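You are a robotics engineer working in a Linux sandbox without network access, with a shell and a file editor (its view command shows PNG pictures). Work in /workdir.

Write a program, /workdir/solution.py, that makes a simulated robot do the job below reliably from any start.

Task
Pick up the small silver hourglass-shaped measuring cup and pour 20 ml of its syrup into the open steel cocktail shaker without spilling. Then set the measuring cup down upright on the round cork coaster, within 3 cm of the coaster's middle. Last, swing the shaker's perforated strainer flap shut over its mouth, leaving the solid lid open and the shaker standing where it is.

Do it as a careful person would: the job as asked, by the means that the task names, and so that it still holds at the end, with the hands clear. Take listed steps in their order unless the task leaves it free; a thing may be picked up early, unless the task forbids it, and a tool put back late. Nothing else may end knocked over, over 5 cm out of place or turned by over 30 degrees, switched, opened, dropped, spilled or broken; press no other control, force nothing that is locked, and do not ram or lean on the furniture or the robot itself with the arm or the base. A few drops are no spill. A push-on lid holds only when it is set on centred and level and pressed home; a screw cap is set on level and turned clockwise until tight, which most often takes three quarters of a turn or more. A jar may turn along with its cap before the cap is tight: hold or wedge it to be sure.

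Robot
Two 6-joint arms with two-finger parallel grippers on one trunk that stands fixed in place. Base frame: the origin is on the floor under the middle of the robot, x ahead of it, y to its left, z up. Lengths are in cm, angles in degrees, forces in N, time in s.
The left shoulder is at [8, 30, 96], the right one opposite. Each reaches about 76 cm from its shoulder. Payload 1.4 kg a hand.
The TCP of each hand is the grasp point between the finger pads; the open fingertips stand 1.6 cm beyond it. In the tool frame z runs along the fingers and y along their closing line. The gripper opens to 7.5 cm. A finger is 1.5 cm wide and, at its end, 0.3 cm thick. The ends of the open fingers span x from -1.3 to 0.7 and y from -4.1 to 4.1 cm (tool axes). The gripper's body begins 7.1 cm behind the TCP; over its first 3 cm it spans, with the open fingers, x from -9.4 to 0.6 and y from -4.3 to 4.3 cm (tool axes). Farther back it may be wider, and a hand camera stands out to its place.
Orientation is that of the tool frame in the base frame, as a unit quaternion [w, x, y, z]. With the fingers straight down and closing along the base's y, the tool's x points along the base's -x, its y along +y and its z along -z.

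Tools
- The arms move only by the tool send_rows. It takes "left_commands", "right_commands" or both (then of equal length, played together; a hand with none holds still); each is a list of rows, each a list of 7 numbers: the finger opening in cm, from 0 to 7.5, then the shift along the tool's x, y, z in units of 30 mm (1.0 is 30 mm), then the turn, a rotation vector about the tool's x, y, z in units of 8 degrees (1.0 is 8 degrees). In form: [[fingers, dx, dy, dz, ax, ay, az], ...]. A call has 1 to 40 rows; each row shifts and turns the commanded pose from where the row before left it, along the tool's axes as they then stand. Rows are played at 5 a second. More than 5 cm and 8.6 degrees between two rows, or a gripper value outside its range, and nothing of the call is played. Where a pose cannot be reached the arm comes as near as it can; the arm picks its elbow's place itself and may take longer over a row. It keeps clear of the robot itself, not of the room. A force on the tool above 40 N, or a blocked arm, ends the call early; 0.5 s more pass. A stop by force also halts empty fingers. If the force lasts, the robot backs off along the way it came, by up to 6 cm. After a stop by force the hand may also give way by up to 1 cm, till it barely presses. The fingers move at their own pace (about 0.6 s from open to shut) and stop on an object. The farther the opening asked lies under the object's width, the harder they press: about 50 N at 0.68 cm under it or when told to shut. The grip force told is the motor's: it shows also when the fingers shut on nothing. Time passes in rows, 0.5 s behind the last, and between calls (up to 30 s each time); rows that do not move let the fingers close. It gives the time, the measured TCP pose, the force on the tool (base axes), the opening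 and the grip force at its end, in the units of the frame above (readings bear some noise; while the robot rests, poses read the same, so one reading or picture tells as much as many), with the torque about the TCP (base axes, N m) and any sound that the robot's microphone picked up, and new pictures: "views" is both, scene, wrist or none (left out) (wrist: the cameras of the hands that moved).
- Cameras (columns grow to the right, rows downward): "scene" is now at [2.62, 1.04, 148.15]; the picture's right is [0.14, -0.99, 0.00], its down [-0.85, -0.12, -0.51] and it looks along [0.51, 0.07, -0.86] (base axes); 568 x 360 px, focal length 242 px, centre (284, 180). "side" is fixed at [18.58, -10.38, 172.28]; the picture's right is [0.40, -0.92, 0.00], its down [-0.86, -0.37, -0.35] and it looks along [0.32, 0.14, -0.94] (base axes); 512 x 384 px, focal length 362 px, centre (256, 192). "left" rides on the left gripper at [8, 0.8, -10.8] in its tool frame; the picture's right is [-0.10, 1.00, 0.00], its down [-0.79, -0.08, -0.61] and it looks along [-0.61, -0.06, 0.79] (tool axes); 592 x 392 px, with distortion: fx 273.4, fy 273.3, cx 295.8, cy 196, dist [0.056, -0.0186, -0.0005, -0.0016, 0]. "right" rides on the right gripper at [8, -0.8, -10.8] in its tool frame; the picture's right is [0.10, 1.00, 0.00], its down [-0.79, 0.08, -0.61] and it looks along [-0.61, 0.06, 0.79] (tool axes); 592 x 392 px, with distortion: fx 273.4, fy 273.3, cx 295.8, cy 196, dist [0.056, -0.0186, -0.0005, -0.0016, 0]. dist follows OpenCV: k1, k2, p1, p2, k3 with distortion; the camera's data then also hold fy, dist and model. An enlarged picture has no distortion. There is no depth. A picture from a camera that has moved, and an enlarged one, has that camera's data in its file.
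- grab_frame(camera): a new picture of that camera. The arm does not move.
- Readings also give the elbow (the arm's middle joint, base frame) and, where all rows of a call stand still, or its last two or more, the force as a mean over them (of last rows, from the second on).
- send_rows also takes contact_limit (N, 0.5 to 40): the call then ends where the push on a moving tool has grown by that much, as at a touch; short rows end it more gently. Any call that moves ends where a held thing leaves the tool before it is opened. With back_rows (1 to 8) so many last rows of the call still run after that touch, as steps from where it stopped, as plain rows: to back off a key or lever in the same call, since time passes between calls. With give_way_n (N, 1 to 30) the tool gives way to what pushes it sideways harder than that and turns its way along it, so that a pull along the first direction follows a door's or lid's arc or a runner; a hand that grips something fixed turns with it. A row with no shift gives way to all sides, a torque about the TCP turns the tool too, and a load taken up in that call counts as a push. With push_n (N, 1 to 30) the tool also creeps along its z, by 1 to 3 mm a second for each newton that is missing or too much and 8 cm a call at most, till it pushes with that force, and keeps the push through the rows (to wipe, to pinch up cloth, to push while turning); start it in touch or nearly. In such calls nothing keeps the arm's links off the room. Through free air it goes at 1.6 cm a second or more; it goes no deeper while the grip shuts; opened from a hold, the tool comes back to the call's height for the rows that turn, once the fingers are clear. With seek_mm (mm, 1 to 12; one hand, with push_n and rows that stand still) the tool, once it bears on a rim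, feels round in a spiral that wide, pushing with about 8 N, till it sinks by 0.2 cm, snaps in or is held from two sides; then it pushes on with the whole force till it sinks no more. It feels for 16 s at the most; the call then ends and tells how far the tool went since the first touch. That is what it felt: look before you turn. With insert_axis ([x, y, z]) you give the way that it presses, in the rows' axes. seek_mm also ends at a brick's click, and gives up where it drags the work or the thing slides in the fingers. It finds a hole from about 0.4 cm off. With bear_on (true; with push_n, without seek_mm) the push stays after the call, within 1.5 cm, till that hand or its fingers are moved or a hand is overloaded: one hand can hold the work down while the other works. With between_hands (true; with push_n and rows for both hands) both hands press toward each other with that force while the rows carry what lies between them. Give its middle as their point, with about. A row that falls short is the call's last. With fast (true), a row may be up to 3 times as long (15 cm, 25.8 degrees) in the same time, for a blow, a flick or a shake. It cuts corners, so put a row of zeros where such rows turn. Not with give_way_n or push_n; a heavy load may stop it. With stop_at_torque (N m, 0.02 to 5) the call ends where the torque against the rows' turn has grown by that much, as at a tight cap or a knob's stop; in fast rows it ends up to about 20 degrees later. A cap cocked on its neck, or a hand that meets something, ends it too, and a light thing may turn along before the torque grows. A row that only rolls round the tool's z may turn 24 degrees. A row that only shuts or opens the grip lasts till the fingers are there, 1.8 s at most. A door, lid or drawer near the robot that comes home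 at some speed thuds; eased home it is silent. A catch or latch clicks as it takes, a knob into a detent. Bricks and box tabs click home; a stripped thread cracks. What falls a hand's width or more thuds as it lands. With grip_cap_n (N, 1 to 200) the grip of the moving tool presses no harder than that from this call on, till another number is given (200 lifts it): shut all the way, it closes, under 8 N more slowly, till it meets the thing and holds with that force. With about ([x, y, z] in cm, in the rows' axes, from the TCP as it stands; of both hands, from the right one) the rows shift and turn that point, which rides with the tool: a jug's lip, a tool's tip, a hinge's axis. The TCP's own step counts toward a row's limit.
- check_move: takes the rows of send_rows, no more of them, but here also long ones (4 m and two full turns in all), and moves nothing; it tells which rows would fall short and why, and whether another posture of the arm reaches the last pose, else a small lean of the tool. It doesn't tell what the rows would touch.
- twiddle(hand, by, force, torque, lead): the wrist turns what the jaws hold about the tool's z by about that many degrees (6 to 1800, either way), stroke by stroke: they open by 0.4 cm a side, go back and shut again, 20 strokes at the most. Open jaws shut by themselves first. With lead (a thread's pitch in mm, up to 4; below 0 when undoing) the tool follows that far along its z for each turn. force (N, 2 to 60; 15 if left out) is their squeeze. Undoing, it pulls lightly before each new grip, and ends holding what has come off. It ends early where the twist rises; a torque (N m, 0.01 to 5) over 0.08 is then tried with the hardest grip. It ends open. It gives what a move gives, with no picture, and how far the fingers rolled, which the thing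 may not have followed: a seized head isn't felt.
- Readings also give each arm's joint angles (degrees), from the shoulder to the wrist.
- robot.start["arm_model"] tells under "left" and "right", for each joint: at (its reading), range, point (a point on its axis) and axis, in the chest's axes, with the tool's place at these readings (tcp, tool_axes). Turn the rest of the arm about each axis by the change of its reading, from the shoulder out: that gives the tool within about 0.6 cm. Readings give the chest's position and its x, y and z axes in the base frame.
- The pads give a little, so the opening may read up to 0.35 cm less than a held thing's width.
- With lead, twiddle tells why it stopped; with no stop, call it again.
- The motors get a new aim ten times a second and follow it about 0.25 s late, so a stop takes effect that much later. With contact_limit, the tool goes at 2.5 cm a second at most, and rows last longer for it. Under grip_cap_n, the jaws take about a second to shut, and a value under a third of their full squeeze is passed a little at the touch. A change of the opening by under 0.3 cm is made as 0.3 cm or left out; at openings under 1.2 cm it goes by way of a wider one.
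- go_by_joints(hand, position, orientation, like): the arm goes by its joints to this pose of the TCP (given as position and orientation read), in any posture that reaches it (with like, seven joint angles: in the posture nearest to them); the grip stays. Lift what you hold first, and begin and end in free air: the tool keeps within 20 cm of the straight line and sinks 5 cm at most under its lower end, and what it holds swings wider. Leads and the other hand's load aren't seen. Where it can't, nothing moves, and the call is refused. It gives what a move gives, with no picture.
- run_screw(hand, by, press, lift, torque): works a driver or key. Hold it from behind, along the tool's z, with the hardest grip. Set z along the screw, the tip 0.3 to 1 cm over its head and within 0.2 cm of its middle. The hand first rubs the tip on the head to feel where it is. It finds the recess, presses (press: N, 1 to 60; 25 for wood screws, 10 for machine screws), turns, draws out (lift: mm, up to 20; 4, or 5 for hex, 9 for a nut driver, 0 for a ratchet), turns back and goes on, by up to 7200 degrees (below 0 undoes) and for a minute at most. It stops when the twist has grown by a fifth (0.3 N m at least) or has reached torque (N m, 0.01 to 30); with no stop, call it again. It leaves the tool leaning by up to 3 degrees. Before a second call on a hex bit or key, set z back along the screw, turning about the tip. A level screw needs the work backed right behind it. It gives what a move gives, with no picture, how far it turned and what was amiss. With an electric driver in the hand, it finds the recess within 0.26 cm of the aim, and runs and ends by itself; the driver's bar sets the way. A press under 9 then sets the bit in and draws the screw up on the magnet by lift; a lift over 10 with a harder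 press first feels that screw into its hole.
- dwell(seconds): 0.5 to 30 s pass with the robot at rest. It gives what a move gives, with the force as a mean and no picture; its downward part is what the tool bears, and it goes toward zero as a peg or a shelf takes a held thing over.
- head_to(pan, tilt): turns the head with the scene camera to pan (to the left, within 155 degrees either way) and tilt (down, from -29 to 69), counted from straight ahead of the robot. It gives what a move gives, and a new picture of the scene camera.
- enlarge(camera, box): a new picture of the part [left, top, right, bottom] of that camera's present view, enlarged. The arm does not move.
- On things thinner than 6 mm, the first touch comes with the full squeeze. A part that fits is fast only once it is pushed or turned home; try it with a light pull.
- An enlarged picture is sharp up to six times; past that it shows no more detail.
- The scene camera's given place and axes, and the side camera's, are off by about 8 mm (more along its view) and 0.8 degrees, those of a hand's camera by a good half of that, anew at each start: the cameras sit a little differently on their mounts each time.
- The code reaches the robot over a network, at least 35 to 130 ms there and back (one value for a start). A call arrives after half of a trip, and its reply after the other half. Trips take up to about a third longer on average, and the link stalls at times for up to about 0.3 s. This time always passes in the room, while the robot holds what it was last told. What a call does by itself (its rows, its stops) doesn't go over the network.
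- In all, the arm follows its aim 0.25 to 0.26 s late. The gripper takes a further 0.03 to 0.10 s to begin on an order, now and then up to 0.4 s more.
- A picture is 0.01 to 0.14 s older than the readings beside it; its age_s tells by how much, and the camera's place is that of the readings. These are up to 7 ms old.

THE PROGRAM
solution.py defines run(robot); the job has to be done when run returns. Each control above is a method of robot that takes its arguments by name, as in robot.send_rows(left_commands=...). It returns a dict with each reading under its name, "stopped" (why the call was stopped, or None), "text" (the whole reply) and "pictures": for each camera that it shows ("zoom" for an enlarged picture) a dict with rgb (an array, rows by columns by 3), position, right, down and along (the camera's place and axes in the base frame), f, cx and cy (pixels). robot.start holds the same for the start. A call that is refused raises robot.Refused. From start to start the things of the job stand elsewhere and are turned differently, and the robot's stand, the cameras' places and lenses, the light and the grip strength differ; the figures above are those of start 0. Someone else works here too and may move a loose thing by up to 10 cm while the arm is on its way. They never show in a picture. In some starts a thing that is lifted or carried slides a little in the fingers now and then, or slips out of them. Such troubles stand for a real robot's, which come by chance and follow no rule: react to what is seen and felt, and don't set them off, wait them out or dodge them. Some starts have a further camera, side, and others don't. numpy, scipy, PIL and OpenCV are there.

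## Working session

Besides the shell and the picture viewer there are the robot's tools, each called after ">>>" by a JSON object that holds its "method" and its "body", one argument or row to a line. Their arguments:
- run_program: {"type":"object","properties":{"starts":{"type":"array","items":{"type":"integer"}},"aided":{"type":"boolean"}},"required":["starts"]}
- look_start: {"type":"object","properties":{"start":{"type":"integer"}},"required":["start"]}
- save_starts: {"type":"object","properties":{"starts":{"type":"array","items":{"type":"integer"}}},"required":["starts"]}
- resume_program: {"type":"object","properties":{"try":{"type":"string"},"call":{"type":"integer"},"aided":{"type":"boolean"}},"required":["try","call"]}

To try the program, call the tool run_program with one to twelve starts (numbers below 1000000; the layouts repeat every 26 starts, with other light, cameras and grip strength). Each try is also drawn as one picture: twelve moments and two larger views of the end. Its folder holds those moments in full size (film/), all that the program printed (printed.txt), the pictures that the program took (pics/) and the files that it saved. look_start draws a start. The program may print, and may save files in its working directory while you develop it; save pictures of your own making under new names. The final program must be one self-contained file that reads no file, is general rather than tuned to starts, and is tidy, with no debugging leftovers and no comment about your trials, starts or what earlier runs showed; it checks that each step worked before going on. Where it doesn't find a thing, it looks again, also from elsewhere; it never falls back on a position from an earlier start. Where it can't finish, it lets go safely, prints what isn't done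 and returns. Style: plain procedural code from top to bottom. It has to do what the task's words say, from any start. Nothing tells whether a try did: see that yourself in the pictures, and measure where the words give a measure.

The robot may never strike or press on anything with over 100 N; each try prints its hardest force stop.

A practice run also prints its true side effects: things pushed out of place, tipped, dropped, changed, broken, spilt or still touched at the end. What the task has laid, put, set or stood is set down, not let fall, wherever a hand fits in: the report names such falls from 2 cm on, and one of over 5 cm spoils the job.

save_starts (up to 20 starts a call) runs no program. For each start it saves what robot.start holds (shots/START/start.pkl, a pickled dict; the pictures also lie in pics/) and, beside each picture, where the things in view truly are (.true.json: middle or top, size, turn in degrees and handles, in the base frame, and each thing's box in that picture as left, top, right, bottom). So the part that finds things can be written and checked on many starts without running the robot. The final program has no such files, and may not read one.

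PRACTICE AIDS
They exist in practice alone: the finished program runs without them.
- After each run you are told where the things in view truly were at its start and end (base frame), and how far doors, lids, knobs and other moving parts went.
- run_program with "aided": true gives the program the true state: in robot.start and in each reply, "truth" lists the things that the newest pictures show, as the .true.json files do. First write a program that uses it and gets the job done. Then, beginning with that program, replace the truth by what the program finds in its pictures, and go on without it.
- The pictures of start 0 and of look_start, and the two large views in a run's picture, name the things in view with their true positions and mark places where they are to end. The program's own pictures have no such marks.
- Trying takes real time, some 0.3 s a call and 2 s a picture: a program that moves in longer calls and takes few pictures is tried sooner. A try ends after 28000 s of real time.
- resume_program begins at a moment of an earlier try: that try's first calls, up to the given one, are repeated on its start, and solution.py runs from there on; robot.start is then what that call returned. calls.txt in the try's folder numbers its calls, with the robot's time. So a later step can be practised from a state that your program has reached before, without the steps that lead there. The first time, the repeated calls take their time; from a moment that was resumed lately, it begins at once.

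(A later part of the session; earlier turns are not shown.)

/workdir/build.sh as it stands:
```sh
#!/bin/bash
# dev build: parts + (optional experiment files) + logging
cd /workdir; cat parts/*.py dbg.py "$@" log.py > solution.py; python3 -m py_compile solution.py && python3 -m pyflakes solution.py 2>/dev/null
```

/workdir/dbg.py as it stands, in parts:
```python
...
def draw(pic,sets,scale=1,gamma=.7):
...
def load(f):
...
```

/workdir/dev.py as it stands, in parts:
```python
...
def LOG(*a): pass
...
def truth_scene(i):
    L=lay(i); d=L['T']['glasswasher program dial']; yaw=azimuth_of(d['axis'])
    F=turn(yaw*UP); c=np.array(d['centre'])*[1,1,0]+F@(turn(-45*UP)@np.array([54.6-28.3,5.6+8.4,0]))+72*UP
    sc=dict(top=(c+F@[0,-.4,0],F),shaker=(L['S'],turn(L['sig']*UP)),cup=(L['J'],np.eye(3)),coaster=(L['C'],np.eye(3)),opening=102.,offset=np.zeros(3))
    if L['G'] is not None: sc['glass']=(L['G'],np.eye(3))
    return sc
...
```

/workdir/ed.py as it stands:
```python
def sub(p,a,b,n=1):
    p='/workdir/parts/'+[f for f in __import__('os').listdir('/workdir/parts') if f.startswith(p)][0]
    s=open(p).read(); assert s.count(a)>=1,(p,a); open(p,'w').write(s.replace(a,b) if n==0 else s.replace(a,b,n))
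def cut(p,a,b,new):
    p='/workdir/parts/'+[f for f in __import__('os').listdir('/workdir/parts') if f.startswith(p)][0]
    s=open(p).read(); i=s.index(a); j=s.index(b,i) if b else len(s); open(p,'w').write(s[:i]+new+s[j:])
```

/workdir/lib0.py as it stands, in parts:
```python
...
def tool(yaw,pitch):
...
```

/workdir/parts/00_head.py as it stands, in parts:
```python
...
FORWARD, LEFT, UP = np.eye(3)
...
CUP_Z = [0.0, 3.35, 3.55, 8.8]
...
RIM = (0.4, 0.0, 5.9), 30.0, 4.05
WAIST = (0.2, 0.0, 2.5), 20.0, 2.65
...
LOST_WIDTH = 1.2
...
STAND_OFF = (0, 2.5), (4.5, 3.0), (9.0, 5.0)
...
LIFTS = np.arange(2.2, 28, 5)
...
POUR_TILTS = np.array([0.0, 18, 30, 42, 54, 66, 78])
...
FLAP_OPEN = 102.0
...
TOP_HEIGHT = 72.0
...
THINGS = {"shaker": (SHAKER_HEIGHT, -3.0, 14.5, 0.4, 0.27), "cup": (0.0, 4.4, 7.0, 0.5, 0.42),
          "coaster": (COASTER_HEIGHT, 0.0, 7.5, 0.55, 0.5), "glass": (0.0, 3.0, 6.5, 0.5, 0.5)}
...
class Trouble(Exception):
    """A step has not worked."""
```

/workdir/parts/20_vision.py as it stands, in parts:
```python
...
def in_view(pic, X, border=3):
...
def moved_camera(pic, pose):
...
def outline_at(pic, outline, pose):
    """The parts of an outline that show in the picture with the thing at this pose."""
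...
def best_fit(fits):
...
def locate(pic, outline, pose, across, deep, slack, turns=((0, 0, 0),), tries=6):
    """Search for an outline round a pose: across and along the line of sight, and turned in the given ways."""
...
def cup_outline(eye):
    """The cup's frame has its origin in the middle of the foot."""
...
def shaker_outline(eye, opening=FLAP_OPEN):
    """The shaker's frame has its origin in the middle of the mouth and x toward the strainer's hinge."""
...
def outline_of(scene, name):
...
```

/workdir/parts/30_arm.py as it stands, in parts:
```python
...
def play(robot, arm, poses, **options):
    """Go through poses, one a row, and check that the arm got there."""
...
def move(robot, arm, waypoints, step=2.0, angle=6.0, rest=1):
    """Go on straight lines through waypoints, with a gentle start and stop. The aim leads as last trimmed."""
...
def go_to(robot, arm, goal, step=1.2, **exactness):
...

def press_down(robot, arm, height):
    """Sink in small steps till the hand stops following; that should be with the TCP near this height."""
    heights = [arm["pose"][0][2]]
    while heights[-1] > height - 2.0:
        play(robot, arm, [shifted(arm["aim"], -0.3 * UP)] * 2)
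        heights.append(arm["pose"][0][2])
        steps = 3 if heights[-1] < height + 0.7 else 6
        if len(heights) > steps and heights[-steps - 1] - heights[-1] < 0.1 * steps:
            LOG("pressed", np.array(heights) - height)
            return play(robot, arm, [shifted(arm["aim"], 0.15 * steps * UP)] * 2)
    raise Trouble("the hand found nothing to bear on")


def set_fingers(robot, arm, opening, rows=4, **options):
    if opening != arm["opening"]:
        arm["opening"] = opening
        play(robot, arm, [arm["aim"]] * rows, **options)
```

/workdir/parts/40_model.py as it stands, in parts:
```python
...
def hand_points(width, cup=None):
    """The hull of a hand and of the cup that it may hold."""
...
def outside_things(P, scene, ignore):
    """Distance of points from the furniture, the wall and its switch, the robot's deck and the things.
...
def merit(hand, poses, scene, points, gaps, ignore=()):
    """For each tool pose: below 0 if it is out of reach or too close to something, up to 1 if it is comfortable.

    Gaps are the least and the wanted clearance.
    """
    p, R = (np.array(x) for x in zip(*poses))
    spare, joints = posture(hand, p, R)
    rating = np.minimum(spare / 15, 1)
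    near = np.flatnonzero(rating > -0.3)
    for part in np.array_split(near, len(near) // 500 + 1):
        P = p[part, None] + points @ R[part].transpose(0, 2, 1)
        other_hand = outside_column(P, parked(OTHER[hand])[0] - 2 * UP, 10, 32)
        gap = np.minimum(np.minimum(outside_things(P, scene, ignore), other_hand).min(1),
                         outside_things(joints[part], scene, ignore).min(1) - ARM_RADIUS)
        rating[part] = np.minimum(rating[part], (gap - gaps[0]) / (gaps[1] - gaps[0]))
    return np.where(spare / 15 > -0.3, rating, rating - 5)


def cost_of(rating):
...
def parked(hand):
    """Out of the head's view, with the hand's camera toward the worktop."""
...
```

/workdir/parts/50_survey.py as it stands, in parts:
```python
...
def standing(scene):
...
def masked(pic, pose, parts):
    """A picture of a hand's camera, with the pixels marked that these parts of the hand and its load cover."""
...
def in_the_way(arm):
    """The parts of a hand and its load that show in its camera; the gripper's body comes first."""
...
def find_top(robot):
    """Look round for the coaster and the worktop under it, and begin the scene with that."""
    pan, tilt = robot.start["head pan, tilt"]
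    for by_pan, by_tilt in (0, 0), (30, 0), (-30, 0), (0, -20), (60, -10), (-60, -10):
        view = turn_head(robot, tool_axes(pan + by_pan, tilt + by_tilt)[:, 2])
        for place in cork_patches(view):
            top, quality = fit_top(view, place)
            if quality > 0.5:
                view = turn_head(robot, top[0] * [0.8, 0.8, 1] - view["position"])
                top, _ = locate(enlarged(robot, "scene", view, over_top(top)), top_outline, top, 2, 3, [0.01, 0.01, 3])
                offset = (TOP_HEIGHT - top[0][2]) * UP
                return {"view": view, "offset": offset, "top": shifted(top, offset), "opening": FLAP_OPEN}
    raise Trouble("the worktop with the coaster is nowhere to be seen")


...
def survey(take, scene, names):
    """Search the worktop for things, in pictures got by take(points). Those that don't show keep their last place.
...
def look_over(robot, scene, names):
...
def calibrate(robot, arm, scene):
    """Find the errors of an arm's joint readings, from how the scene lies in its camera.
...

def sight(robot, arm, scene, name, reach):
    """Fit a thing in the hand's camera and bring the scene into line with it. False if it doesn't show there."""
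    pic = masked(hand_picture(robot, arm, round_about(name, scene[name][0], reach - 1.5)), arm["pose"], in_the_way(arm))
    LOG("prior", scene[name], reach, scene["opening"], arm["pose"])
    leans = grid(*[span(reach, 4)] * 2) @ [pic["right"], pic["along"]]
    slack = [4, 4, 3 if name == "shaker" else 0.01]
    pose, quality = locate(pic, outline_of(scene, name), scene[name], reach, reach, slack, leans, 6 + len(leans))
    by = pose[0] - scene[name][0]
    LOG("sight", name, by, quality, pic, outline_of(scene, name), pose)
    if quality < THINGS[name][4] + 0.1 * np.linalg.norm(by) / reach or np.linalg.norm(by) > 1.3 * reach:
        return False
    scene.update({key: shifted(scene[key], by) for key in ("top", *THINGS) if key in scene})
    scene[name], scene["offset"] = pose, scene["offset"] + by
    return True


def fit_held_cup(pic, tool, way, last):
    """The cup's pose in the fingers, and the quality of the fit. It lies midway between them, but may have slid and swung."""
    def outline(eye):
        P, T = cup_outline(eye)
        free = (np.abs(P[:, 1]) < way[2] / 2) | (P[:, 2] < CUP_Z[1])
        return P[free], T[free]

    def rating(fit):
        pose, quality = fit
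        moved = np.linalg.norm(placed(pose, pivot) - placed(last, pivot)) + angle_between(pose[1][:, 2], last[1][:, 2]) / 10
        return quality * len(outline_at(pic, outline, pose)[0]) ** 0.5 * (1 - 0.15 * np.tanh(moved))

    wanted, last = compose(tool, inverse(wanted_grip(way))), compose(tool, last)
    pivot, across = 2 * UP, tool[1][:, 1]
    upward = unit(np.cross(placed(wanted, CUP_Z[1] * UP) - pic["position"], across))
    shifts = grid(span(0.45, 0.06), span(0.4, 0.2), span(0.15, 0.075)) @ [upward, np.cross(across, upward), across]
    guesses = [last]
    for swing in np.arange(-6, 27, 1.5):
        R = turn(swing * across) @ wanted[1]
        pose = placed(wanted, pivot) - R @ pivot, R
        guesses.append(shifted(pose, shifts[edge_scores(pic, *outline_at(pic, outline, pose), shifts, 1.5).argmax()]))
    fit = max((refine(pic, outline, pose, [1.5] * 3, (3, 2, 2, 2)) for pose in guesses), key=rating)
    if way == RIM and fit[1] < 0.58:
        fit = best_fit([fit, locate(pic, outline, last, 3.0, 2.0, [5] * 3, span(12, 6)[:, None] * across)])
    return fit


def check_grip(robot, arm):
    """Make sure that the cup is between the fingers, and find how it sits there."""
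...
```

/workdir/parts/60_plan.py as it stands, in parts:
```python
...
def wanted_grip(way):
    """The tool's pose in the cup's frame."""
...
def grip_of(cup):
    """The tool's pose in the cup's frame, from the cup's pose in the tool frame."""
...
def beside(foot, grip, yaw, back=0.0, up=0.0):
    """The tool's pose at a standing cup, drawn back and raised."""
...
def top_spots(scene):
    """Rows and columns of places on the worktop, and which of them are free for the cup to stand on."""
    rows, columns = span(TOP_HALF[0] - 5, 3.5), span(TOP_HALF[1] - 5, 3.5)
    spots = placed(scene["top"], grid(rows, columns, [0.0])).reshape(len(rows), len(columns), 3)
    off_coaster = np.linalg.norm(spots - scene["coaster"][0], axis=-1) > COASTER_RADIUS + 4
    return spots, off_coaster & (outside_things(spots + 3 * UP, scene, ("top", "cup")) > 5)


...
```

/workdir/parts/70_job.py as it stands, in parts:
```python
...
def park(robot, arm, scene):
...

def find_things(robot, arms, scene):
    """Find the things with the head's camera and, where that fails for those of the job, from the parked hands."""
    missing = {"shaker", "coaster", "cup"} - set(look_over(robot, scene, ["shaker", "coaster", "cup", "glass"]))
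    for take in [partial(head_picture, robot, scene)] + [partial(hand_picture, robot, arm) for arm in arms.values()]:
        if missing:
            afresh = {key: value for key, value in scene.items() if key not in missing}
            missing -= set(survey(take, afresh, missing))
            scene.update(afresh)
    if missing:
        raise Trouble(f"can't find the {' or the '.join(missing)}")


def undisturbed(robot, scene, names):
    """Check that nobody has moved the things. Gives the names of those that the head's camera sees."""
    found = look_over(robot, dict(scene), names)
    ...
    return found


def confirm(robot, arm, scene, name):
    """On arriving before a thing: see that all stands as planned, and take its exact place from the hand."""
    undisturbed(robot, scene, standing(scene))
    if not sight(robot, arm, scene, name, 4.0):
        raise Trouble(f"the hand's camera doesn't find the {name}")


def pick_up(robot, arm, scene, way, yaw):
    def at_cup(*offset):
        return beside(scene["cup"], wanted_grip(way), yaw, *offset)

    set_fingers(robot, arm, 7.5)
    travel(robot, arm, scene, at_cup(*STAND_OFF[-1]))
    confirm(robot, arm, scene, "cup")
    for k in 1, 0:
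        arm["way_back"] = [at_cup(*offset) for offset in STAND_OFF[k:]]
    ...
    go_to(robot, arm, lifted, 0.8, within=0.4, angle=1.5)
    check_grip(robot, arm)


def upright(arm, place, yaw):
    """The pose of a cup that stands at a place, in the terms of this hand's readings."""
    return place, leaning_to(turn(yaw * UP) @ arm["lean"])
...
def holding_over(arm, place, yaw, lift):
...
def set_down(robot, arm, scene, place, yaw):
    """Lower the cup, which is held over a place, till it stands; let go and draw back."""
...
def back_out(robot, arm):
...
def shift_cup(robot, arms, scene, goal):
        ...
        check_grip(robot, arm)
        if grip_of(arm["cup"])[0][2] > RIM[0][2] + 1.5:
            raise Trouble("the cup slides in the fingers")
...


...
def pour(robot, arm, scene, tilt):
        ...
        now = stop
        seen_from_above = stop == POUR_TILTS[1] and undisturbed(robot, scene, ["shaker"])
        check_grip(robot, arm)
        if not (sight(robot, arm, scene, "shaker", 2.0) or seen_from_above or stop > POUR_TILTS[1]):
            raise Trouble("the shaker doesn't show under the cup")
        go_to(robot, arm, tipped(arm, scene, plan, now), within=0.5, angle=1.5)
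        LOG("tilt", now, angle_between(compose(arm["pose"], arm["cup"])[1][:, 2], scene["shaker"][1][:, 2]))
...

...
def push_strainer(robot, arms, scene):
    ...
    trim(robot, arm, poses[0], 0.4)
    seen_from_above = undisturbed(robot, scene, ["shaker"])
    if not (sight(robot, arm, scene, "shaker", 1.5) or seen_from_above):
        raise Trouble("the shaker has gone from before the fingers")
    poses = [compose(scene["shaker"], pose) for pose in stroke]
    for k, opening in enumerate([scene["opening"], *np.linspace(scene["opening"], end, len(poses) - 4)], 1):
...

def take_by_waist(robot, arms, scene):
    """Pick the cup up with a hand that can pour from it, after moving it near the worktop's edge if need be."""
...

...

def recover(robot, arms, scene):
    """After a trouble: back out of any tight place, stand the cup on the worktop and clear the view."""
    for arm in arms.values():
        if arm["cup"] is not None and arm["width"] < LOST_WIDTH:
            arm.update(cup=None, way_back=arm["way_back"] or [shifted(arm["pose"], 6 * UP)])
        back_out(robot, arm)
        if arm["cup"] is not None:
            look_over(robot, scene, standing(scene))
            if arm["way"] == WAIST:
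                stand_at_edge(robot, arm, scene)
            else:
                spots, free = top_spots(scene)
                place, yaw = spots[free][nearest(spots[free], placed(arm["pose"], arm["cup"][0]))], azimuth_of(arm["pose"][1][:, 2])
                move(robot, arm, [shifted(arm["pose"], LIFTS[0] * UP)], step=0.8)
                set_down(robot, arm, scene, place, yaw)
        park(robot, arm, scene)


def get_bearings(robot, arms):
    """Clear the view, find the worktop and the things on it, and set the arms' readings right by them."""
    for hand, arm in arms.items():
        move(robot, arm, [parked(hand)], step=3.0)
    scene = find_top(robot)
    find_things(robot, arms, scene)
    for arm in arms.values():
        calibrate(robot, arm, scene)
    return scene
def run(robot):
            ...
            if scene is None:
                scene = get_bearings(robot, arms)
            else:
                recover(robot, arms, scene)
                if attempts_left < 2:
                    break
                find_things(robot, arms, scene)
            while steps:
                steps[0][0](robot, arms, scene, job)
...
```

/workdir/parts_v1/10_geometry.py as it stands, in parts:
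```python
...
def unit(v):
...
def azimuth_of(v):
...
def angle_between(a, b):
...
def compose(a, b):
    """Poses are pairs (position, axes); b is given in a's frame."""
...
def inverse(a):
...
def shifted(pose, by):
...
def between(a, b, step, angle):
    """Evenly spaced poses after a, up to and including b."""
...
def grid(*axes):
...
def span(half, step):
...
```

```bash
cd /workdir; awk '($1>=96 && $1<=132) || ($1>=284 && $1<=312)' runs/025_start16/log.txt | grep -v " survey " | cut -c1-170; python3 mont.py v/a.png 3 0.8 runs/025_start16/fit1[678]_grip.jpg runs/025_start16/fit25_grip.jpg runs/025_start16/fit4[78]_grip.jpg
```

```text
96 rows l 2 [41.1 15.8 74.5] lag [-0.2 -0.1 -0.1] lead [ 0.1  0.  -0.2] F [-1.4  1.2  0.3] w 7.50 q [  5.  47.   0. 145. -68.  42. -24.] 
97 rows l 2 [41.1 15.9 74.4] lag [-0.3 -0.  -0.3] lead [0.2 0.1 0. ] F [-1.  -0.2 -1.8] w 7.50 q [  5.  47.   0. 145. -68.  42. -24.] 
98 rows l 2 [41.2 15.8 74.6] lag [-0.3 -0.1 -0.4] lead [0.3 0.  0.3] F [-0.1  0.3 -6.4] w 7.50 q [  5.  46.   0. 145. -67.  42. -24.] 
102 rows l 8 [41.2 15.9 74.6] lag [-0.3 -0.  -0.3] lead [0.3 0.  0.3] F [-0.6 -0.6 -0.7] w 2.65 q [  5.  46.   0. 145. -67.  42. -25.] 
103 rows l 6 [41.3 15.8 76.6] lag [-0.2 -0.  -0.6] lead [0.3 0.  0.3] F [ 2.2  0.  -6.8] w 2.65 q [  5.  40.   0. 146. -62.  42. -25.] 
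103    true cup [41.3, 16.0, 78.5] 4
103 grip [2.48 0.12 0.72] z[-0.94 -0.02 -0.34] 0.53 lean [ 0.31 -1.51] #16
103 route 0.57 3 [63.39  3.42 87.36] z[ 0.91 -0.25 -0.34]
110 rows l 22 [63.   3.6 87. ] lag [-0.4  0.2 -0.3] lead [0. 0. 0.] F [-7.6  3.   1.7] w 2.38 q [ 28.  47.   0.  91. -26. 103.   8.] 
110    true cup [63.8, 3.7, 87.6] 13
110 grip [2.53 0.2  0.91] z[-0.99 -0.   -0.12] 0.23 lean [13.94 -3.17] #17
110 TROUBLE the cup has shifted in the fingers and doesn't show
110 edge 1.21 [46.63 20.72 72.22]
110 route 1.00 3 [46.82 20.42 81.79] z[ 0.6  -0.72 -0.36]
118 rows l 16 [46.7 20.3 81.3] lag [-0.1 -0.1 -0.5] lead [0. 0. 0.] F [ 1.5 -0.3 -1.1] w 2.38 q [ -1.  30.   0. 139. -47.  45. -20.] 
118    true cup [47.2, 19.6, 82.0] 14
118 grip [2.94 0.11 0.76] z[-0.95  0.   -0.32] 0.20 lean [ 3.38 -1.55] #18
122 rows l 8 [46.2 20.5 76.3] lag [-0.5 -0.  -0.3] lead [0. 0. 0.] F [-1.7 -0.6  2. ] w 2.38 q [ -2.  42.   0. 139. -58.  45. -21.] 
123 rows l 2 [46.8 20.5 76.6] lag [-0.4  0.  -0.2] lead [0.4 0.  0.2] F [-1.   0.7  0.8] w 2.38 q [ -2.  43.   0. 138. -59.  44. -21.] 
124 rows l 2 [46.7 20.4 76.3] lag [-0.5 -0.  -0.2] lead [0.4 0.  0.2] F [-1.5  0.5  2. ] w 2.38 q [ -2.  44.   0. 138. -60.  44. -21.] 
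125 rows l 2 [46.6 20.5 76. ] lag [-0.5  0.  -0.2] lead [0.4 0.  0.2] F [-1.   0.3  1.8] w 2.38 q [ -2.  44.   0. 138. -60.  44. -21.] 
126 rows l 2 [46.9 20.4 75.9] lag [-0.3 -0.1  0. ] lead [0.4 0.  0.2] F [-1.5  0.6  3.3] w 2.38 q [ -2.  45.   0. 137. -61.  44. -21.] 
127 rows l 2 [47.1 20.4 75.9] lag [-0.1 -0.1  0.3] lead [0.4 0.  0.2] F [-1.7  0.5  3.3] w 2.38 q [ -2.  46.   0. 137. -62.  44. -21.] 
128 rows l 2 [47.3 20.4 75.8] lag [ 0.1 -0.1  0.5] lead [0.4 0.  0.2] F [-1.2 -0.7  3. ] w 2.38 q [ -2.  46.   0. 137. -63.  44. -21.] 
129 rows l 2 [47.5 20.4 75.8] lag [ 0.3 -0.1  0.8] lead [0.4 0.  0.2] F [-2.   0.3  4.1] w 2.38 q [ -2.  47.   0. 136. -64.  44. -21.] 
130 rows l 2 [47.6 20.3 75.8] lag [ 0.4 -0.2  1.1] lead [0.4 0.  0.2] F [-1.6  0.1  5.8] w 2.38 q [ -2.  48.   0. 136. -65.  43. -21.] 
130 pressed [1.78 1.52 1.17 1.11 1.08 1.06 1.03 0.99]
131 rows l 2 [47.6 20.3 75.9] lag [ 0.4 -0.2  0.3] lead [0.4 0.  0.2] F [ 0.3 -0.6 -2.2] w 2.38 q [ -2.  47.   0. 136. -64.  43. -21.] 
284 rows r 6 [47.8 22.2 80.3] lag [-0.3  0.  -1.4] lead [ 0.1 -0.2 -0.6] F [ 3.1  4.5 -2.6] w 4.00 q [51. 69.  0. 60. -3. 90.  1.] 
285 rows r 4 [47.9 22.2 81.8] lag [-0.4 -0.1 -1.4] lead [ 0.3 -0.1  1. ] F [ 4.6  4.7 -3.1] w 4.00 q [51. 67.  0. 61. -3. 90.  1.] 
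286 rows r 2 [47.9 22.2 81.9] lag [-0.4 -0.2 -1.6] lead [0.3 0.  1.3] F [ 2.4  3.5 -2.9] w 4.00 q [51. 67.  0. 61. -3. 90.  1.] 
286    true cup [46.2, 22.0, 78.2] 1
286 grip [5.48 0.02 2.32] z[-0.87  0.01 -0.5 ] 0.72 lean [ 0.81 -1.39] #45
289 rows r 8 [50.3 18.9 82.1] lag [-0.5 -0.  -1.5] lead [0.3 0.  1.3] F [ 4.7  5.4 -2.8] w 4.00 q [47. 65.  0. 65. -5. 86. -0.] 
289    true cup [48.7, 18.8, 78.4] 1
289 grip [ 5.57 -0.02  2.2 ] z[-0.89  0.01 -0.46] 0.74 lean [2.5  0.25] #46
292 rows r 7 [52.7 16.2 81.9] lag [-0.5 -0.1 -1.7] lead [0.3 0.  1.3] F [ 3.1  3.1 -1.1] w 4.00 q [ 43.  64.   0.  68. -10.  83.  -2.] 
292    true cup [51.1, 16.2, 78.3] 2
292 grip [ 5.54 -0.03  2.23] z[-0.88  0.01 -0.47] 0.71 lean [ 1.34 -1.97] #47
296 rows r 7 [55.1 13.7 82. ] lag [-0.5 -0.1 -1.6] lead [0.3 0.  1.3] F [-1.4 -1.5 -2.5] w 4.03 q [39. 64.  0. 68. -9. 79. -3.] 
296    true cup [53.5, 13.5, 76.4] 1
296 grip [ 7.23 -0.25  3.34] z[-0.87  0.03 -0.49] 0.70 lean [-0.36 -2.11] #48
296 TROUBLE the cup slides in the fingers
303 rows r 6 [54.9 13.5 83.6] lag [-0.5 -0.2 -1.9] lead [0.3 0.  1.3] F [ 0.6  0.8 -2.4] w 4.03 q [39. 62.  0. 68. -6. 79. -3.] 
304 rows r 3 [55.  13.6 83.9] lag [-0.5 -0.2 -1.3] lead [0.3 0.  1.3] F [-1.3 -1.4 -1.1] w 4.03 q [39. 62.  0. 67. -5. 78. -3.] 
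305 rows r 2 [55.  13.5 83.9] lag [-0.5 -0.2 -1. ] lead [0.3 0.  1.3] F [-2.3 -0.3 -1.2] w 4.03 q [39. 62.  0. 67. -5. 78. -3.] 
306 rows r 2 [55.1 13.6 83.9] lag [-0.5 -0.2 -0.7] lead [0.3 0.  1.3] F [-4.6 -2.9 -0.3] w 4.03 q [39. 62.  0. 67. -5. 78. -3.] 
307 rows r 2 [55.2 13.7 84. ] lag [-0.4 -0.1 -0.2] lead [0.3 0.  1.3] F [-2.9 -2.3  0. ] w 4.03 q [39. 62.  0. 67. -5. 78. -3.] 
308 rows r 2 [55.3 13.7 84.1] lag [-0.3 -0.   0.2] lead [0.3 0.  1.3] F [-2.6 -1.8  0.8] w 4.03 q [39. 62.  0. 67. -6. 78. -3.] 
309 rows r 2 [55.2 13.7 83.9] lag [-0.3 -0.   0.2] lead [0.3 0.  1.3] F [-2.3 -2.4  1.6] w 4.03 q [39. 62.  0. 67. -6. 78. -3.] 
310 rows r 2 [55.4 13.8 83.8] lag [-0.2  0.   0.5] lead [0.3 0.  1.3] F [-3.7 -2.5  0.7] w 4.03 q [39. 63.  0. 67. -6. 78. -3.] 
310 pressed [1.8  1.8  1.85 1.98 2.08 1.79 1.78]
311 rows r 2 [55.2 13.6 83.6] lag [-0.4 -0.1 -0.6] lead [0.3 0.  1.3] F [-1.3 -1.  -1.1] w 4.03 q [39. 63.  0. 67. -6. 78. -3.] 
312 rows r 4 [55.2 13.7 83.6] lag [-0.4 -0.1 -0.6] lead [0.3 0.  1.3] F [-1.5 -0.1 -1. ] w 7.50 q [39. 63.  0. 67. -6. 78. -3.] 
```

View /workdir/v/a.png

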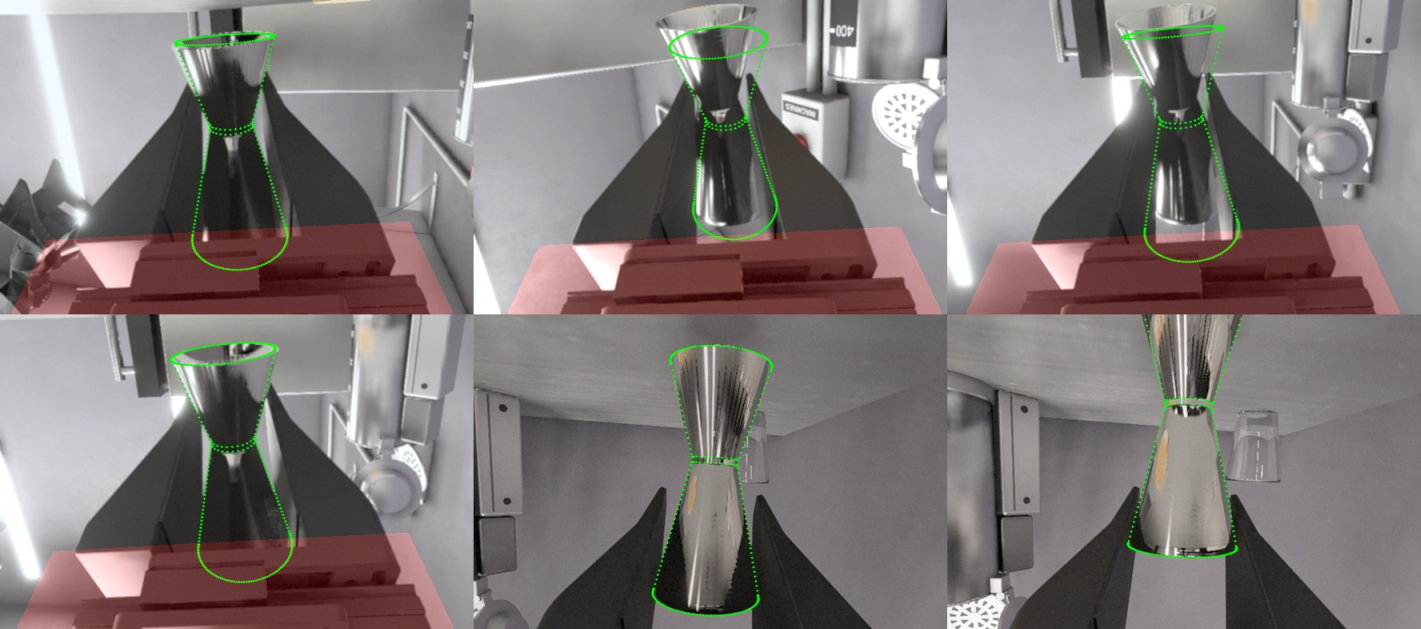

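```bash
cd /workdir; cat > t50.py <<'E'
import glob,re,sys,numpy as np
np.set_printoptions(precision=1,suppress=True,linewidth=220)
V=lambda s: np.array(s.split(),float)
for d in sorted(glob.glob(sys.argv[1])):
    L=open(d+'/log.txt').read().split('\n'); R=[]
    for l in L:
        m=re.search(r'rows (.) \d+ \[(.*?)\] lag \[(.*?)\] .*F \[(.*?)\] w (\S+) q \[(.*?)\]',l)
        if m: R.append((V(m[2]),V(m[3]),V(m[4]),float(m[5]),V(m[6])))
        if ' pressed ' in l:
            h=V(re.search(r'\[(.*?)\]',l)[1]); r=R[-len(h):]
            print(d[5:],'w%.1f q3 %d'%(r[-1][3],r[-1][4][3]),' '.join('%.1f/%.1f'%(a,x[1][2]) for a,x in zip(h,r)),'F',r[-1][2][2])
E
python3 t50.py 'runs/025_*'
```

```text
025_start0 w4.0 q3 75 1.9/0.1 1.5/-0.0 1.3/0.1 0.9/-0.0 0.6/-0.0 0.3/-0.1 0.2/0.2 0.2/0.5 0.2/0.8 F 3.0
025_start0 w2.4 q3 142 1.7/-0.1 1.4/-0.1 1.1/-0.1 0.8/-0.1 0.6/-0.1 0.2/-0.1 -0.1/-0.1 -0.4/-0.1 -0.6/-0.0 -0.7/0.2 -0.7/0.5 -0.8/0.7 F 4.1
025_start0 w3.9 q3 100 1.8/-0.1 1.5/-0.1 1.1/-0.2 0.8/-0.2 0.5/-0.2 0.2/-0.2 -0.0/-0.1 -0.3/-0.1 -0.4/0.2 -0.4/0.5 -0.4/0.7 F 3.5
025_start0 w0.0 q3 63 -0.7/0.1 -0.6/0.4 -0.8/0.6 -1.0/0.6 -1.1/0.8 -1.2/1.0 -1.3/1.2 F 1.6
025_start16 w4.0 q3 83 1.8/0.3 1.5/0.3 1.2/0.2 0.8/0.2 0.9/0.5 0.9/0.9 0.8/1.1 0.8/1.4 0.8/1.7 F 4.8
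025_start16 w2.4 q3 136 1.8/-0.2 1.5/-0.2 1.2/-0.2 1.1/0.0 1.1/0.3 1.1/0.5 1.0/0.8 1.0/1.1 F 5.8
025_start16 w2.5 q3 137 1.7/-0.1 1.4/-0.1 1.1/-0.2 0.7/-0.2 0.5/-0.1 0.2/-0.1 0.0/0.0 -0.0/0.3 -0.0/0.6 F 4.2
025_start16 w4.0 q3 67 1.8/-1.3 1.8/-1.0 1.9/-0.7 2.0/-0.2 2.1/0.2 1.8/0.2 1.8/0.5 F 0.7
025_start16 w4.0 q3 72 2.2/0.1 1.6/-0.1 1.4/-0.1 0.9/-0.2 0.6/-0.2 0.6/0.1 0.2/-0.0 0.1/0.2 0.2/0.5 0.1/0.8 F 3.0
025_start16 w0.0 q3 56 0.1/1.0 0.1/1.3 0.1/1.6 0.1/1.9 F 2.5
025_start18 w2.4 q3 40 1.7/0.2 1.5/0.3 1.0/0.1 0.7/0.1 0.3/-0.0 0.2/0.2 0.2/0.5 0.2/0.7 F 5.8
025_start18 w3.9 q3 95 2.0/0.0 1.7/-0.0 1.5/0.1 1.4/0.2 1.4/0.5 1.4/0.9 1.4/1.1 1.3/1.4 F 3.7
025_start2 w4.0 q3 89 2.1/-0.1 1.9/-0.0 1.4/-0.2 1.4/0.1 0.9/-0.1 0.6/-0.1 0.3/-0.0 0.1/-0.0 0.1/0.3 0.1/0.6 F 2.1
025_start2 w2.7 q3 142 1.8/-0.2 1.4/-0.2 1.1/-0.2 0.8/-0.2 0.5/-0.3 0.2/-0.3 -0.1/-0.3 -0.4/-0.2 -0.7/-0.2 -0.9/-0.2 -1.0/0.1 -1.0/0.4 F 4.6
025_start2 w4.0 q3 109 2.0/-0.6 2.0/-0.2 2.0/0.1 1.8/0.2 1.4/0.1 1.3/0.3 1.0/0.2 0.6/0.2 0.3/0.2 0.1/0.2 -0.1/0.3 -0.1/0.6 -0.1/0.9 F 4.0
025_start23 w4.0 q3 73 1.9/-0.2 1.7/-0.1 1.0/-0.5 0.9/-0.3 0.7/-0.2 0.7/0.1 0.6/0.4 F 2.0
025_start23 w2.8 q3 144 1.8/-0.1 1.5/-0.1 1.2/-0.1 0.9/-0.1 0.6/-0.1 0.3/-0.1 -0.0/-0.1 -0.2/0.1 -0.2/0.3 -0.2/0.6 F 5.1
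025_start23 w4.0 q3 101 1.9/0.3 1.5/0.2 1.2/0.2 1.0/0.3 0.7/0.3 0.3/0.2 0.0/0.2 -0.3/0.1 -0.5/0.3 -0.5/0.6 -0.5/0.9 F 3.8
025_start23 w0.0 q3 70 0.1/1.1 -0.4/0.9 -0.5/1.1 -0.5/1.4 -0.5/1.7 F 2.8
025_start24 w2.9 q3 129 1.7/-0.1 1.4/-0.1 1.1/-0.1 0.8/-0.1 0.6/-0.0 0.2/-0.1 -0.1/-0.1 -0.1/0.2 -0.1/0.5 F 3.5
025_start24 w3.9 q3 110 1.8/-0.1 1.7/0.1 1.3/-0.0 1.1/0.1 0.6/-0.1 0.4/-0.0 0.1/0.0 -0.3/-0.1 -0.4/0.1 -0.4/0.4 -0.5/0.6 F 3.7
025_start24 w0.0 q3 78 0.2/1.5 -0.1/1.6 -0.3/1.6 -0.6/1.6 -0.7/1.8 -0.7/2.1 -0.7/2.4 F 3.0
025_start5 w4.0 q3 115 1.8/-0.2 1.4/-0.2 1.2/-0.1 1.0/-0.0 0.7/-0.0 0.4/-0.0 0.2/0.1 0.0/0.2 0.0/0.5 0.0/0.8 F 4.6
025_start5 w2.3 q3 123 1.8/-0.1 1.6/0.0 1.1/-0.2 0.8/-0.2 0.5/-0.2 0.2/-0.2 -0.1/-0.2 -0.3/-0.1 -0.3/0.2 -0.4/0.4 F 3.6
025_start5 w3.9 q3 78 2.2/0.9 1.9/0.9 1.6/0.8 1.3/0.9 1.1/1.0 0.8/1.0 0.4/0.9 0.2/1.0 -0.1/1.0 -0.2/1.1 -0.3/1.4 -0.3/1.7 F 3.2
025_start5 w0.0 q3 94 0.0/1.2 -0.3/1.2 -0.4/1.3 -0.5/1.6 -0.5/1.9 F 2.4
025_start8 w2.5 q3 133 1.8/-0.0 1.4/-0.2 1.1/-0.2 0.9/-0.1 0.6/-0.1 0.2/-0.1 0.1/-0.0 -0.1/0.1 -0.1/0.4 -0.2/0.6 F 3.9
```

```bash
cd /workdir; export OMP_NUM_THREADS=1; cat > t51.py <<'E'
from t37 import *
for d in sorted(glob.glob('runs/025_*')):
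    out=[]
    for l in open(d+'/log.txt'):
        if ' sight shaker' in l:
            n=int(l.split('#')[1]); q=float(re.search(r'\] ([\d.]+) lean',l).group(1))
            pic,pose,prior,tr,t=pickle.load(gzip.open(d+'/sight%02d.pkl.gz'%n))
            P=outline_at(pic,lambda e:shaker_outline(e,prior[2]),prior[0])[0]
            out.append('%.2f:%.2f'%(in_view(pic,P).mean(),q))
    print(d[5:],*out[:12])
E
python3 t51.py; cat > t52.py <<'E'
from t37 import *
d='runs/025_start16'
for n,w in (17,2.38),(18,2.38):
    pic,pose,prior,tr,t=pickle.load(gzip.open(d+'/grip%02d.pkl.gz'%n)); last,tool,width=prior
    def outline(eye):
        P, T = cup_outline(eye)
        free = (np.abs(P[:, 1]) < WAIST[2] / 2) | (P[:, 2] < CUP_Z[1])
        return P[free], T[free]
    fit,q=locate(pic, outline, last, 3.0, 2.0, [5] * 3, span(18, 6)[:, None] * tool[1][:,1])
    c=compose(inverse(tool),fit); print(n,q,c[0],c[1][:,2],grip_of(c)[0],tr['jigger']['tilt'],angle_between(fit[1][:,2],UP))
    cv2.imwrite('v/g%d.jpg'%n,draw(pic,[(outline_at(pic,outline,fit)[0],(0,255,0))]))
E
python3 t52.py; python3 mont.py v/a.png 2 0.8 v/g17.jpg v/g18.jpg
```

```text
025_start0 0.77:0.67 0.44:0.67 0.30:0.56 0.26:0.47 0.25:0.42 0.88:0.58 0.31:0.43
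025_start16 0.77:0.58 0.34:0.52 0.35:0.52 0.22:0.38 0.21:0.39 0.84:0.59 0.21:0.20
025_start18 0.73:0.61 0.54:0.61 0.52:0.66 0.39:0.59 0.40:0.58
025_start2 0.75:0.66 0.50:0.69 0.46:0.68 0.40:0.61 0.37:0.58 0.85:0.66 0.04:0.06 0.97:0.61 0.04:0.00 0.97:0.62 0.04:0.08 0.96:0.59
025_start23 0.77:0.66 0.47:0.63 0.37:0.54 0.25:0.34 0.24:0.31 0.72:0.72 0.20:0.28
025_start24 0.84:0.74 0.39:0.59 0.47:0.68 0.43:0.62 0.41:0.59 0.99:0.70 0.53:0.65
025_start5 0.75:0.74 0.52:0.74 0.49:0.75 0.44:0.59 0.43:0.61 0.87:0.67 0.82:0.73
025_start8 0.78:0.62 0.43:0.62 0.37:0.61 0.22:0.41 0.22:0.40
17 0.6960757684872316 [ 3.49 -0.11  1.09] [-0.99  0.01 -0.14] [-0.6   0.07  3.61] 13 13.56688278662966
18 0.6161351975652389 [ 3.55 -0.11  0.95] [-0.99  0.01 -0.12] [-0.5   0.06  3.64] 14 14.979400887321567
```

View /workdir/v/a.png

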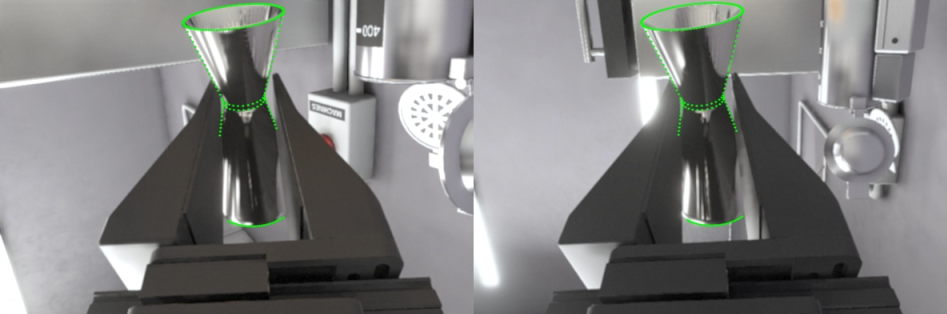

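```bash
cd /workdir; cp -r parts parts_v2
cat > e13.py <<'E'
from ed import *
cut('30','def press_down','def set_fingers','''def press_down(robot, arm, height):
    """Sink in small steps till the hand stays behind its aim; that should be with the TCP near this height."""
    heights = [arm["pose"][0][2]]
    while heights[-1] > height - 2.0:
        play(robot, arm, [shifted(arm["aim"], -0.3 * UP)] * 2)
        heights.append(arm["pose"][0][2])
        lag = heights[-1] - arm["aim"][0][2]
        if len(heights) > 3 and heights[-4] - heights[-1] < 0.3 and lag > (0.55 if heights[-1] < height + 0.7 else 1.5):
            LOG("pressed", np.array(heights) - height)
            return play(robot, arm, [shifted(arm["aim"], 0.7 * lag * UP)] * 2)
    raise Trouble("the hand found nothing to bear on")


''')
sub('50','''    if way == RIM and fit[1] < 0.58:
        fit = best_fit([fit, locate(pic, outline, last, 3.0, 2.0, [5] * 3, span(12, 6)[:, None] * across)])''',
'''    if fit[1] < (0.58 if way == RIM else 0.42):
        fit = best_fit([fit, locate(pic, outline, last, 3.0, 2.0, [5] * 3, span(18, 6)[:, None] * across)])''')
sub('50','''    scene.update({key: shifted(scene[key], by) for key in ("top", *THINGS) if key in scene})
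    scene[name], scene["offset"] = pose, scene["offset"] + by
    return True
''','''    shift_scene(scene, by)
    scene[name] = pose
    return True


def should_show(arm, scene, name):
    view = masked(moved_camera(arm["view"], compose(arm["pose"], arm["seat"])), arm["pose"], in_the_way(arm))
    return in_view(view, outline_at(view, outline_of(scene, name), scene[name])[0]).mean() > 0.3
''')
sub('50','''def sight(robot''','''def shift_scene(scene, by):
    scene.update({key: shifted(scene[key], by) for key in ("top", *standing(scene))}, offset=scene["offset"] + by)


def sight(robot''')
sub('50','"opening": FLAP_OPEN}','"opening": FLAP_OPEN, "mishaps": []}')
sub('40','''    Gaps are the least and the wanted clearance.
''','''    Gaps are the least and the wanted clearance. Poses like those at which the hand has had trouble count for less.
''')
sub('40','''    return np.where(spare / 15 > -0.3''','''    for where, (place, axes) in scene["mishaps"]:
        rating[(where == hand) & (rating > 0) & (np.linalg.norm(p - place, axis=1) < 8) & (R[:, :, 2] @ axes[:, 2] > 0.96)] /= 2
    return np.where(spare / 15 > -0.3''')
sub('60','''    """Rows and columns of places on the worktop, and which of them are free for the cup to stand on."""''',
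'''    """Rows and columns of places on the worktop, and which of them are free for the cup and in the head's view."""''')
sub('60','''    return spots, off_coaster & (outside_things(spots + 3 * UP, scene, ("top", "cup")) > 5)''',
'''    to_head = unit(scene["view"]["position"] - spots)
    sightlines = np.array([spots + height * UP + distance * to_head for height, distance in grid([2, 8], np.arange(0, 30, 2))])
    shown = outside_things(sightlines, scene, ("top", "cup")).min(0) > 1.8
    return spots, off_coaster & shown & (outside_things(spots + 3 * UP, scene, ("top", "cup")) > 5)''')
cut('70','def find_things','def undisturbed','''def find_things(robot, arms, scene):
    """Find the things with the head's camera and, where that fails, from the parked hands. The glass may be lacking."""
    missing = {"shaker", "coaster", "cup"} - set(look_over(robot, scene, THINGS)) | {"glass"} - set(scene)
    for take in [partial(head_picture, robot, scene)] + [partial(hand_picture, robot, arm) for arm in arms.values()]:
        if missing:
            afresh = {key: value for key, value in scene.items() if key not in missing}
            missing -= set(survey(take, afresh, [name for name in THINGS if name in missing]))
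            scene.update(afresh)
    if missing - {"glass"}:
        raise Trouble(f"can't find the {' or the '.join(missing)}")


''')
cut('70','def confirm','def pick_up','''def confirm(robot, arm, scene, name):
    """On arriving before a thing: see that all stands as planned, and take its exact place from the hand."""
    undisturbed(robot, scene, standing(scene))
    if not any(sight(robot, arm, scene, name, reach) for reach in (4.0, 7.0)):
        raise Trouble(f"the hand's camera doesn't find the {name}")


def watch_shaker(robot, arm, scene):
    """Close to the shaker: see that it is still there, with whichever camera has it in view."""
    seen_from_above = undisturbed(robot, scene, ["shaker"])
    if not (sight(robot, arm, scene, "shaker", 2.0) or seen_from_above) and should_show(arm, scene, "shaker"):
        raise Trouble("the shaker has gone from before the hand")


''')
sub('70','''        seen_from_above = stop == POUR_TILTS[1] and undisturbed(robot, scene, ["shaker"])
        check_grip(robot, arm)
        if not (sight(robot, arm, scene, "shaker", 2.0) or seen_from_above or stop > POUR_TILTS[1]):
            raise Trouble("the shaker doesn't show under the cup")
''','''        check_grip(robot, arm)
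        watch_shaker(robot, arm, scene)
''')
sub('70','''    seen_from_above = undisturbed(robot, scene, ["shaker"])
    if not (sight(robot, arm, scene, "shaker", 1.5) or seen_from_above):
        raise Trouble("the shaker has gone from before the fingers")
    poses = [compose''','''    watch_shaker(robot, arm, scene)
    poses = [compose''')
sub('70','''    check_grip(robot, arm)
    now = 0
''','''    check_grip(robot, arm)
    if grip_of(arm["cup"])[0][0] < WAIST[0][0] - 0.7:
        raise Trouble("the cup slides toward the fingertips")
    now = 0
''')
sub('70','''        if grip_of(arm["cup"])[0][2] > RIM[0][2] + 1.5:''','''        if grip_of(arm["cup"])[0][2] > RIM[0][2] + 1.5 and k < len(stops):''')
sub('70','''def take_by_waist''','''def stand_nearby(robot, arm, scene):
    """Leave the cup, which is held by its rim, at a near place from which it can be taken again."""
    def cost(place):
        way = between(arm["pose"], holding_over(arm, place, yaw, LIFTS[0]), 2.0, 9.0)
        way += [beside((place, np.eye(3)), wanted_grip(RIM), yaw, *offset) for offset in ((0, 0), *STAND_OFF)]
        rating = merit(arm["hand"], way, scene, hand_points(7.5, arm["cup"]), (1.2, 5.0), ("cup", "top"))
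        return cost_of(rating).sum() + 0.1 * len(way)

    spots, free = top_spots(scene)
    yaw = azimuth_of(arm["pose"][1][:, 2])
    place = min([*spots[free], scene["coaster"][0]], key=cost)
    go_to(robot, arm, holding_over(arm, compose(arm["pose"], arm["cup"])[0] * [1, 1, 0] + place * UP, yaw, LIFTS[0]), 0.8, within=0.6)
    set_down(robot, arm, scene, place, yaw)


def take_by_waist''')
cut('70','def recover','def run','''def recover(robot, arms, scene):
    """After a trouble: back out of any tight place, stand the cup on the worktop, clear the view and forget the hands' sightings."""
    for hand, arm in arms.items():
        scene["mishaps"].append((hand, arm["pose"]))
        if arm["cup"] is not None and arm["width"] < LOST_WIDTH:
            arm.update(cup=None, way_back=arm["way_back"] or [shifted(arm["pose"], 6 * UP)])
        back_out(robot, arm)
        if arm["cup"] is not None:
            look_over(robot, scene, standing(scene))
            (stand_at_edge if arm["way"] == WAIST else stand_nearby)(robot, arm, scene)
        park(robot, arm, scene)
    shift_scene(scene, np.r_[-scene["offset"][:2], TOP_HEIGHT - scene["top"][0][2]])


def get_bearings(robot, arms):
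    """Clear the view, find the worktop and the things on it, and set the arms' readings right by them."""
    for hand, arm in arms.items():
        move(robot, arm, [parked(hand)], step=3.0)
    scene = find_top(robot)
    look_over(robot, scene, THINGS)
    for arm in arms.values():
        calibrate(robot, arm, scene)
    return scene


''')
sub('70','''                scene = get_bearings(robot, arms)
            else:
                recover(robot, arms, scene)
                if attempts_left < 2:
                    break
                find_things(robot, arms, scene)
''','''                scene = get_bearings(robot, arms)
            else:
                recover(robot, arms, scene)
            if attempts_left < 2:
                break
            find_things(robot, arms, scene)
''')
E
python3 e13.py; sed -i 's/opening=102.,offset=np.zeros(3))/opening=102.,offset=np.zeros(3),mishaps=[],view=dict(position=np.array([2.6,1,148.])))/' dev.py; ./build.sh; cat t32.py
```

```text
from dev import *
for i in map(int,sys.argv[1:]):
    sc=truth_scene(i); print(i,end=' '); sc.pop('cup')
    for sw in 0,15,20:
      for ml in (7,11,15) if sw else (7,):
        arm=dict(cup=inverse(compose((2*UP,turn(-sw*LEFT)),shifted(wanted_grip(WAIST),-2*UP))),way=WAIST,most_lean=ml)
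        t=time.time();o=edge_spots('left',sc,standing_grip(arm),sc['coaster'][0])
        print('| %d/%d'%(sw,ml), '%.1f'%o[0][0] if o else None, placed(inverse(sc['top']),o[0][1])[:2].round() if o else '',end=' ')
    print('%.1fs'%(time.time()-t),flush=True)
```

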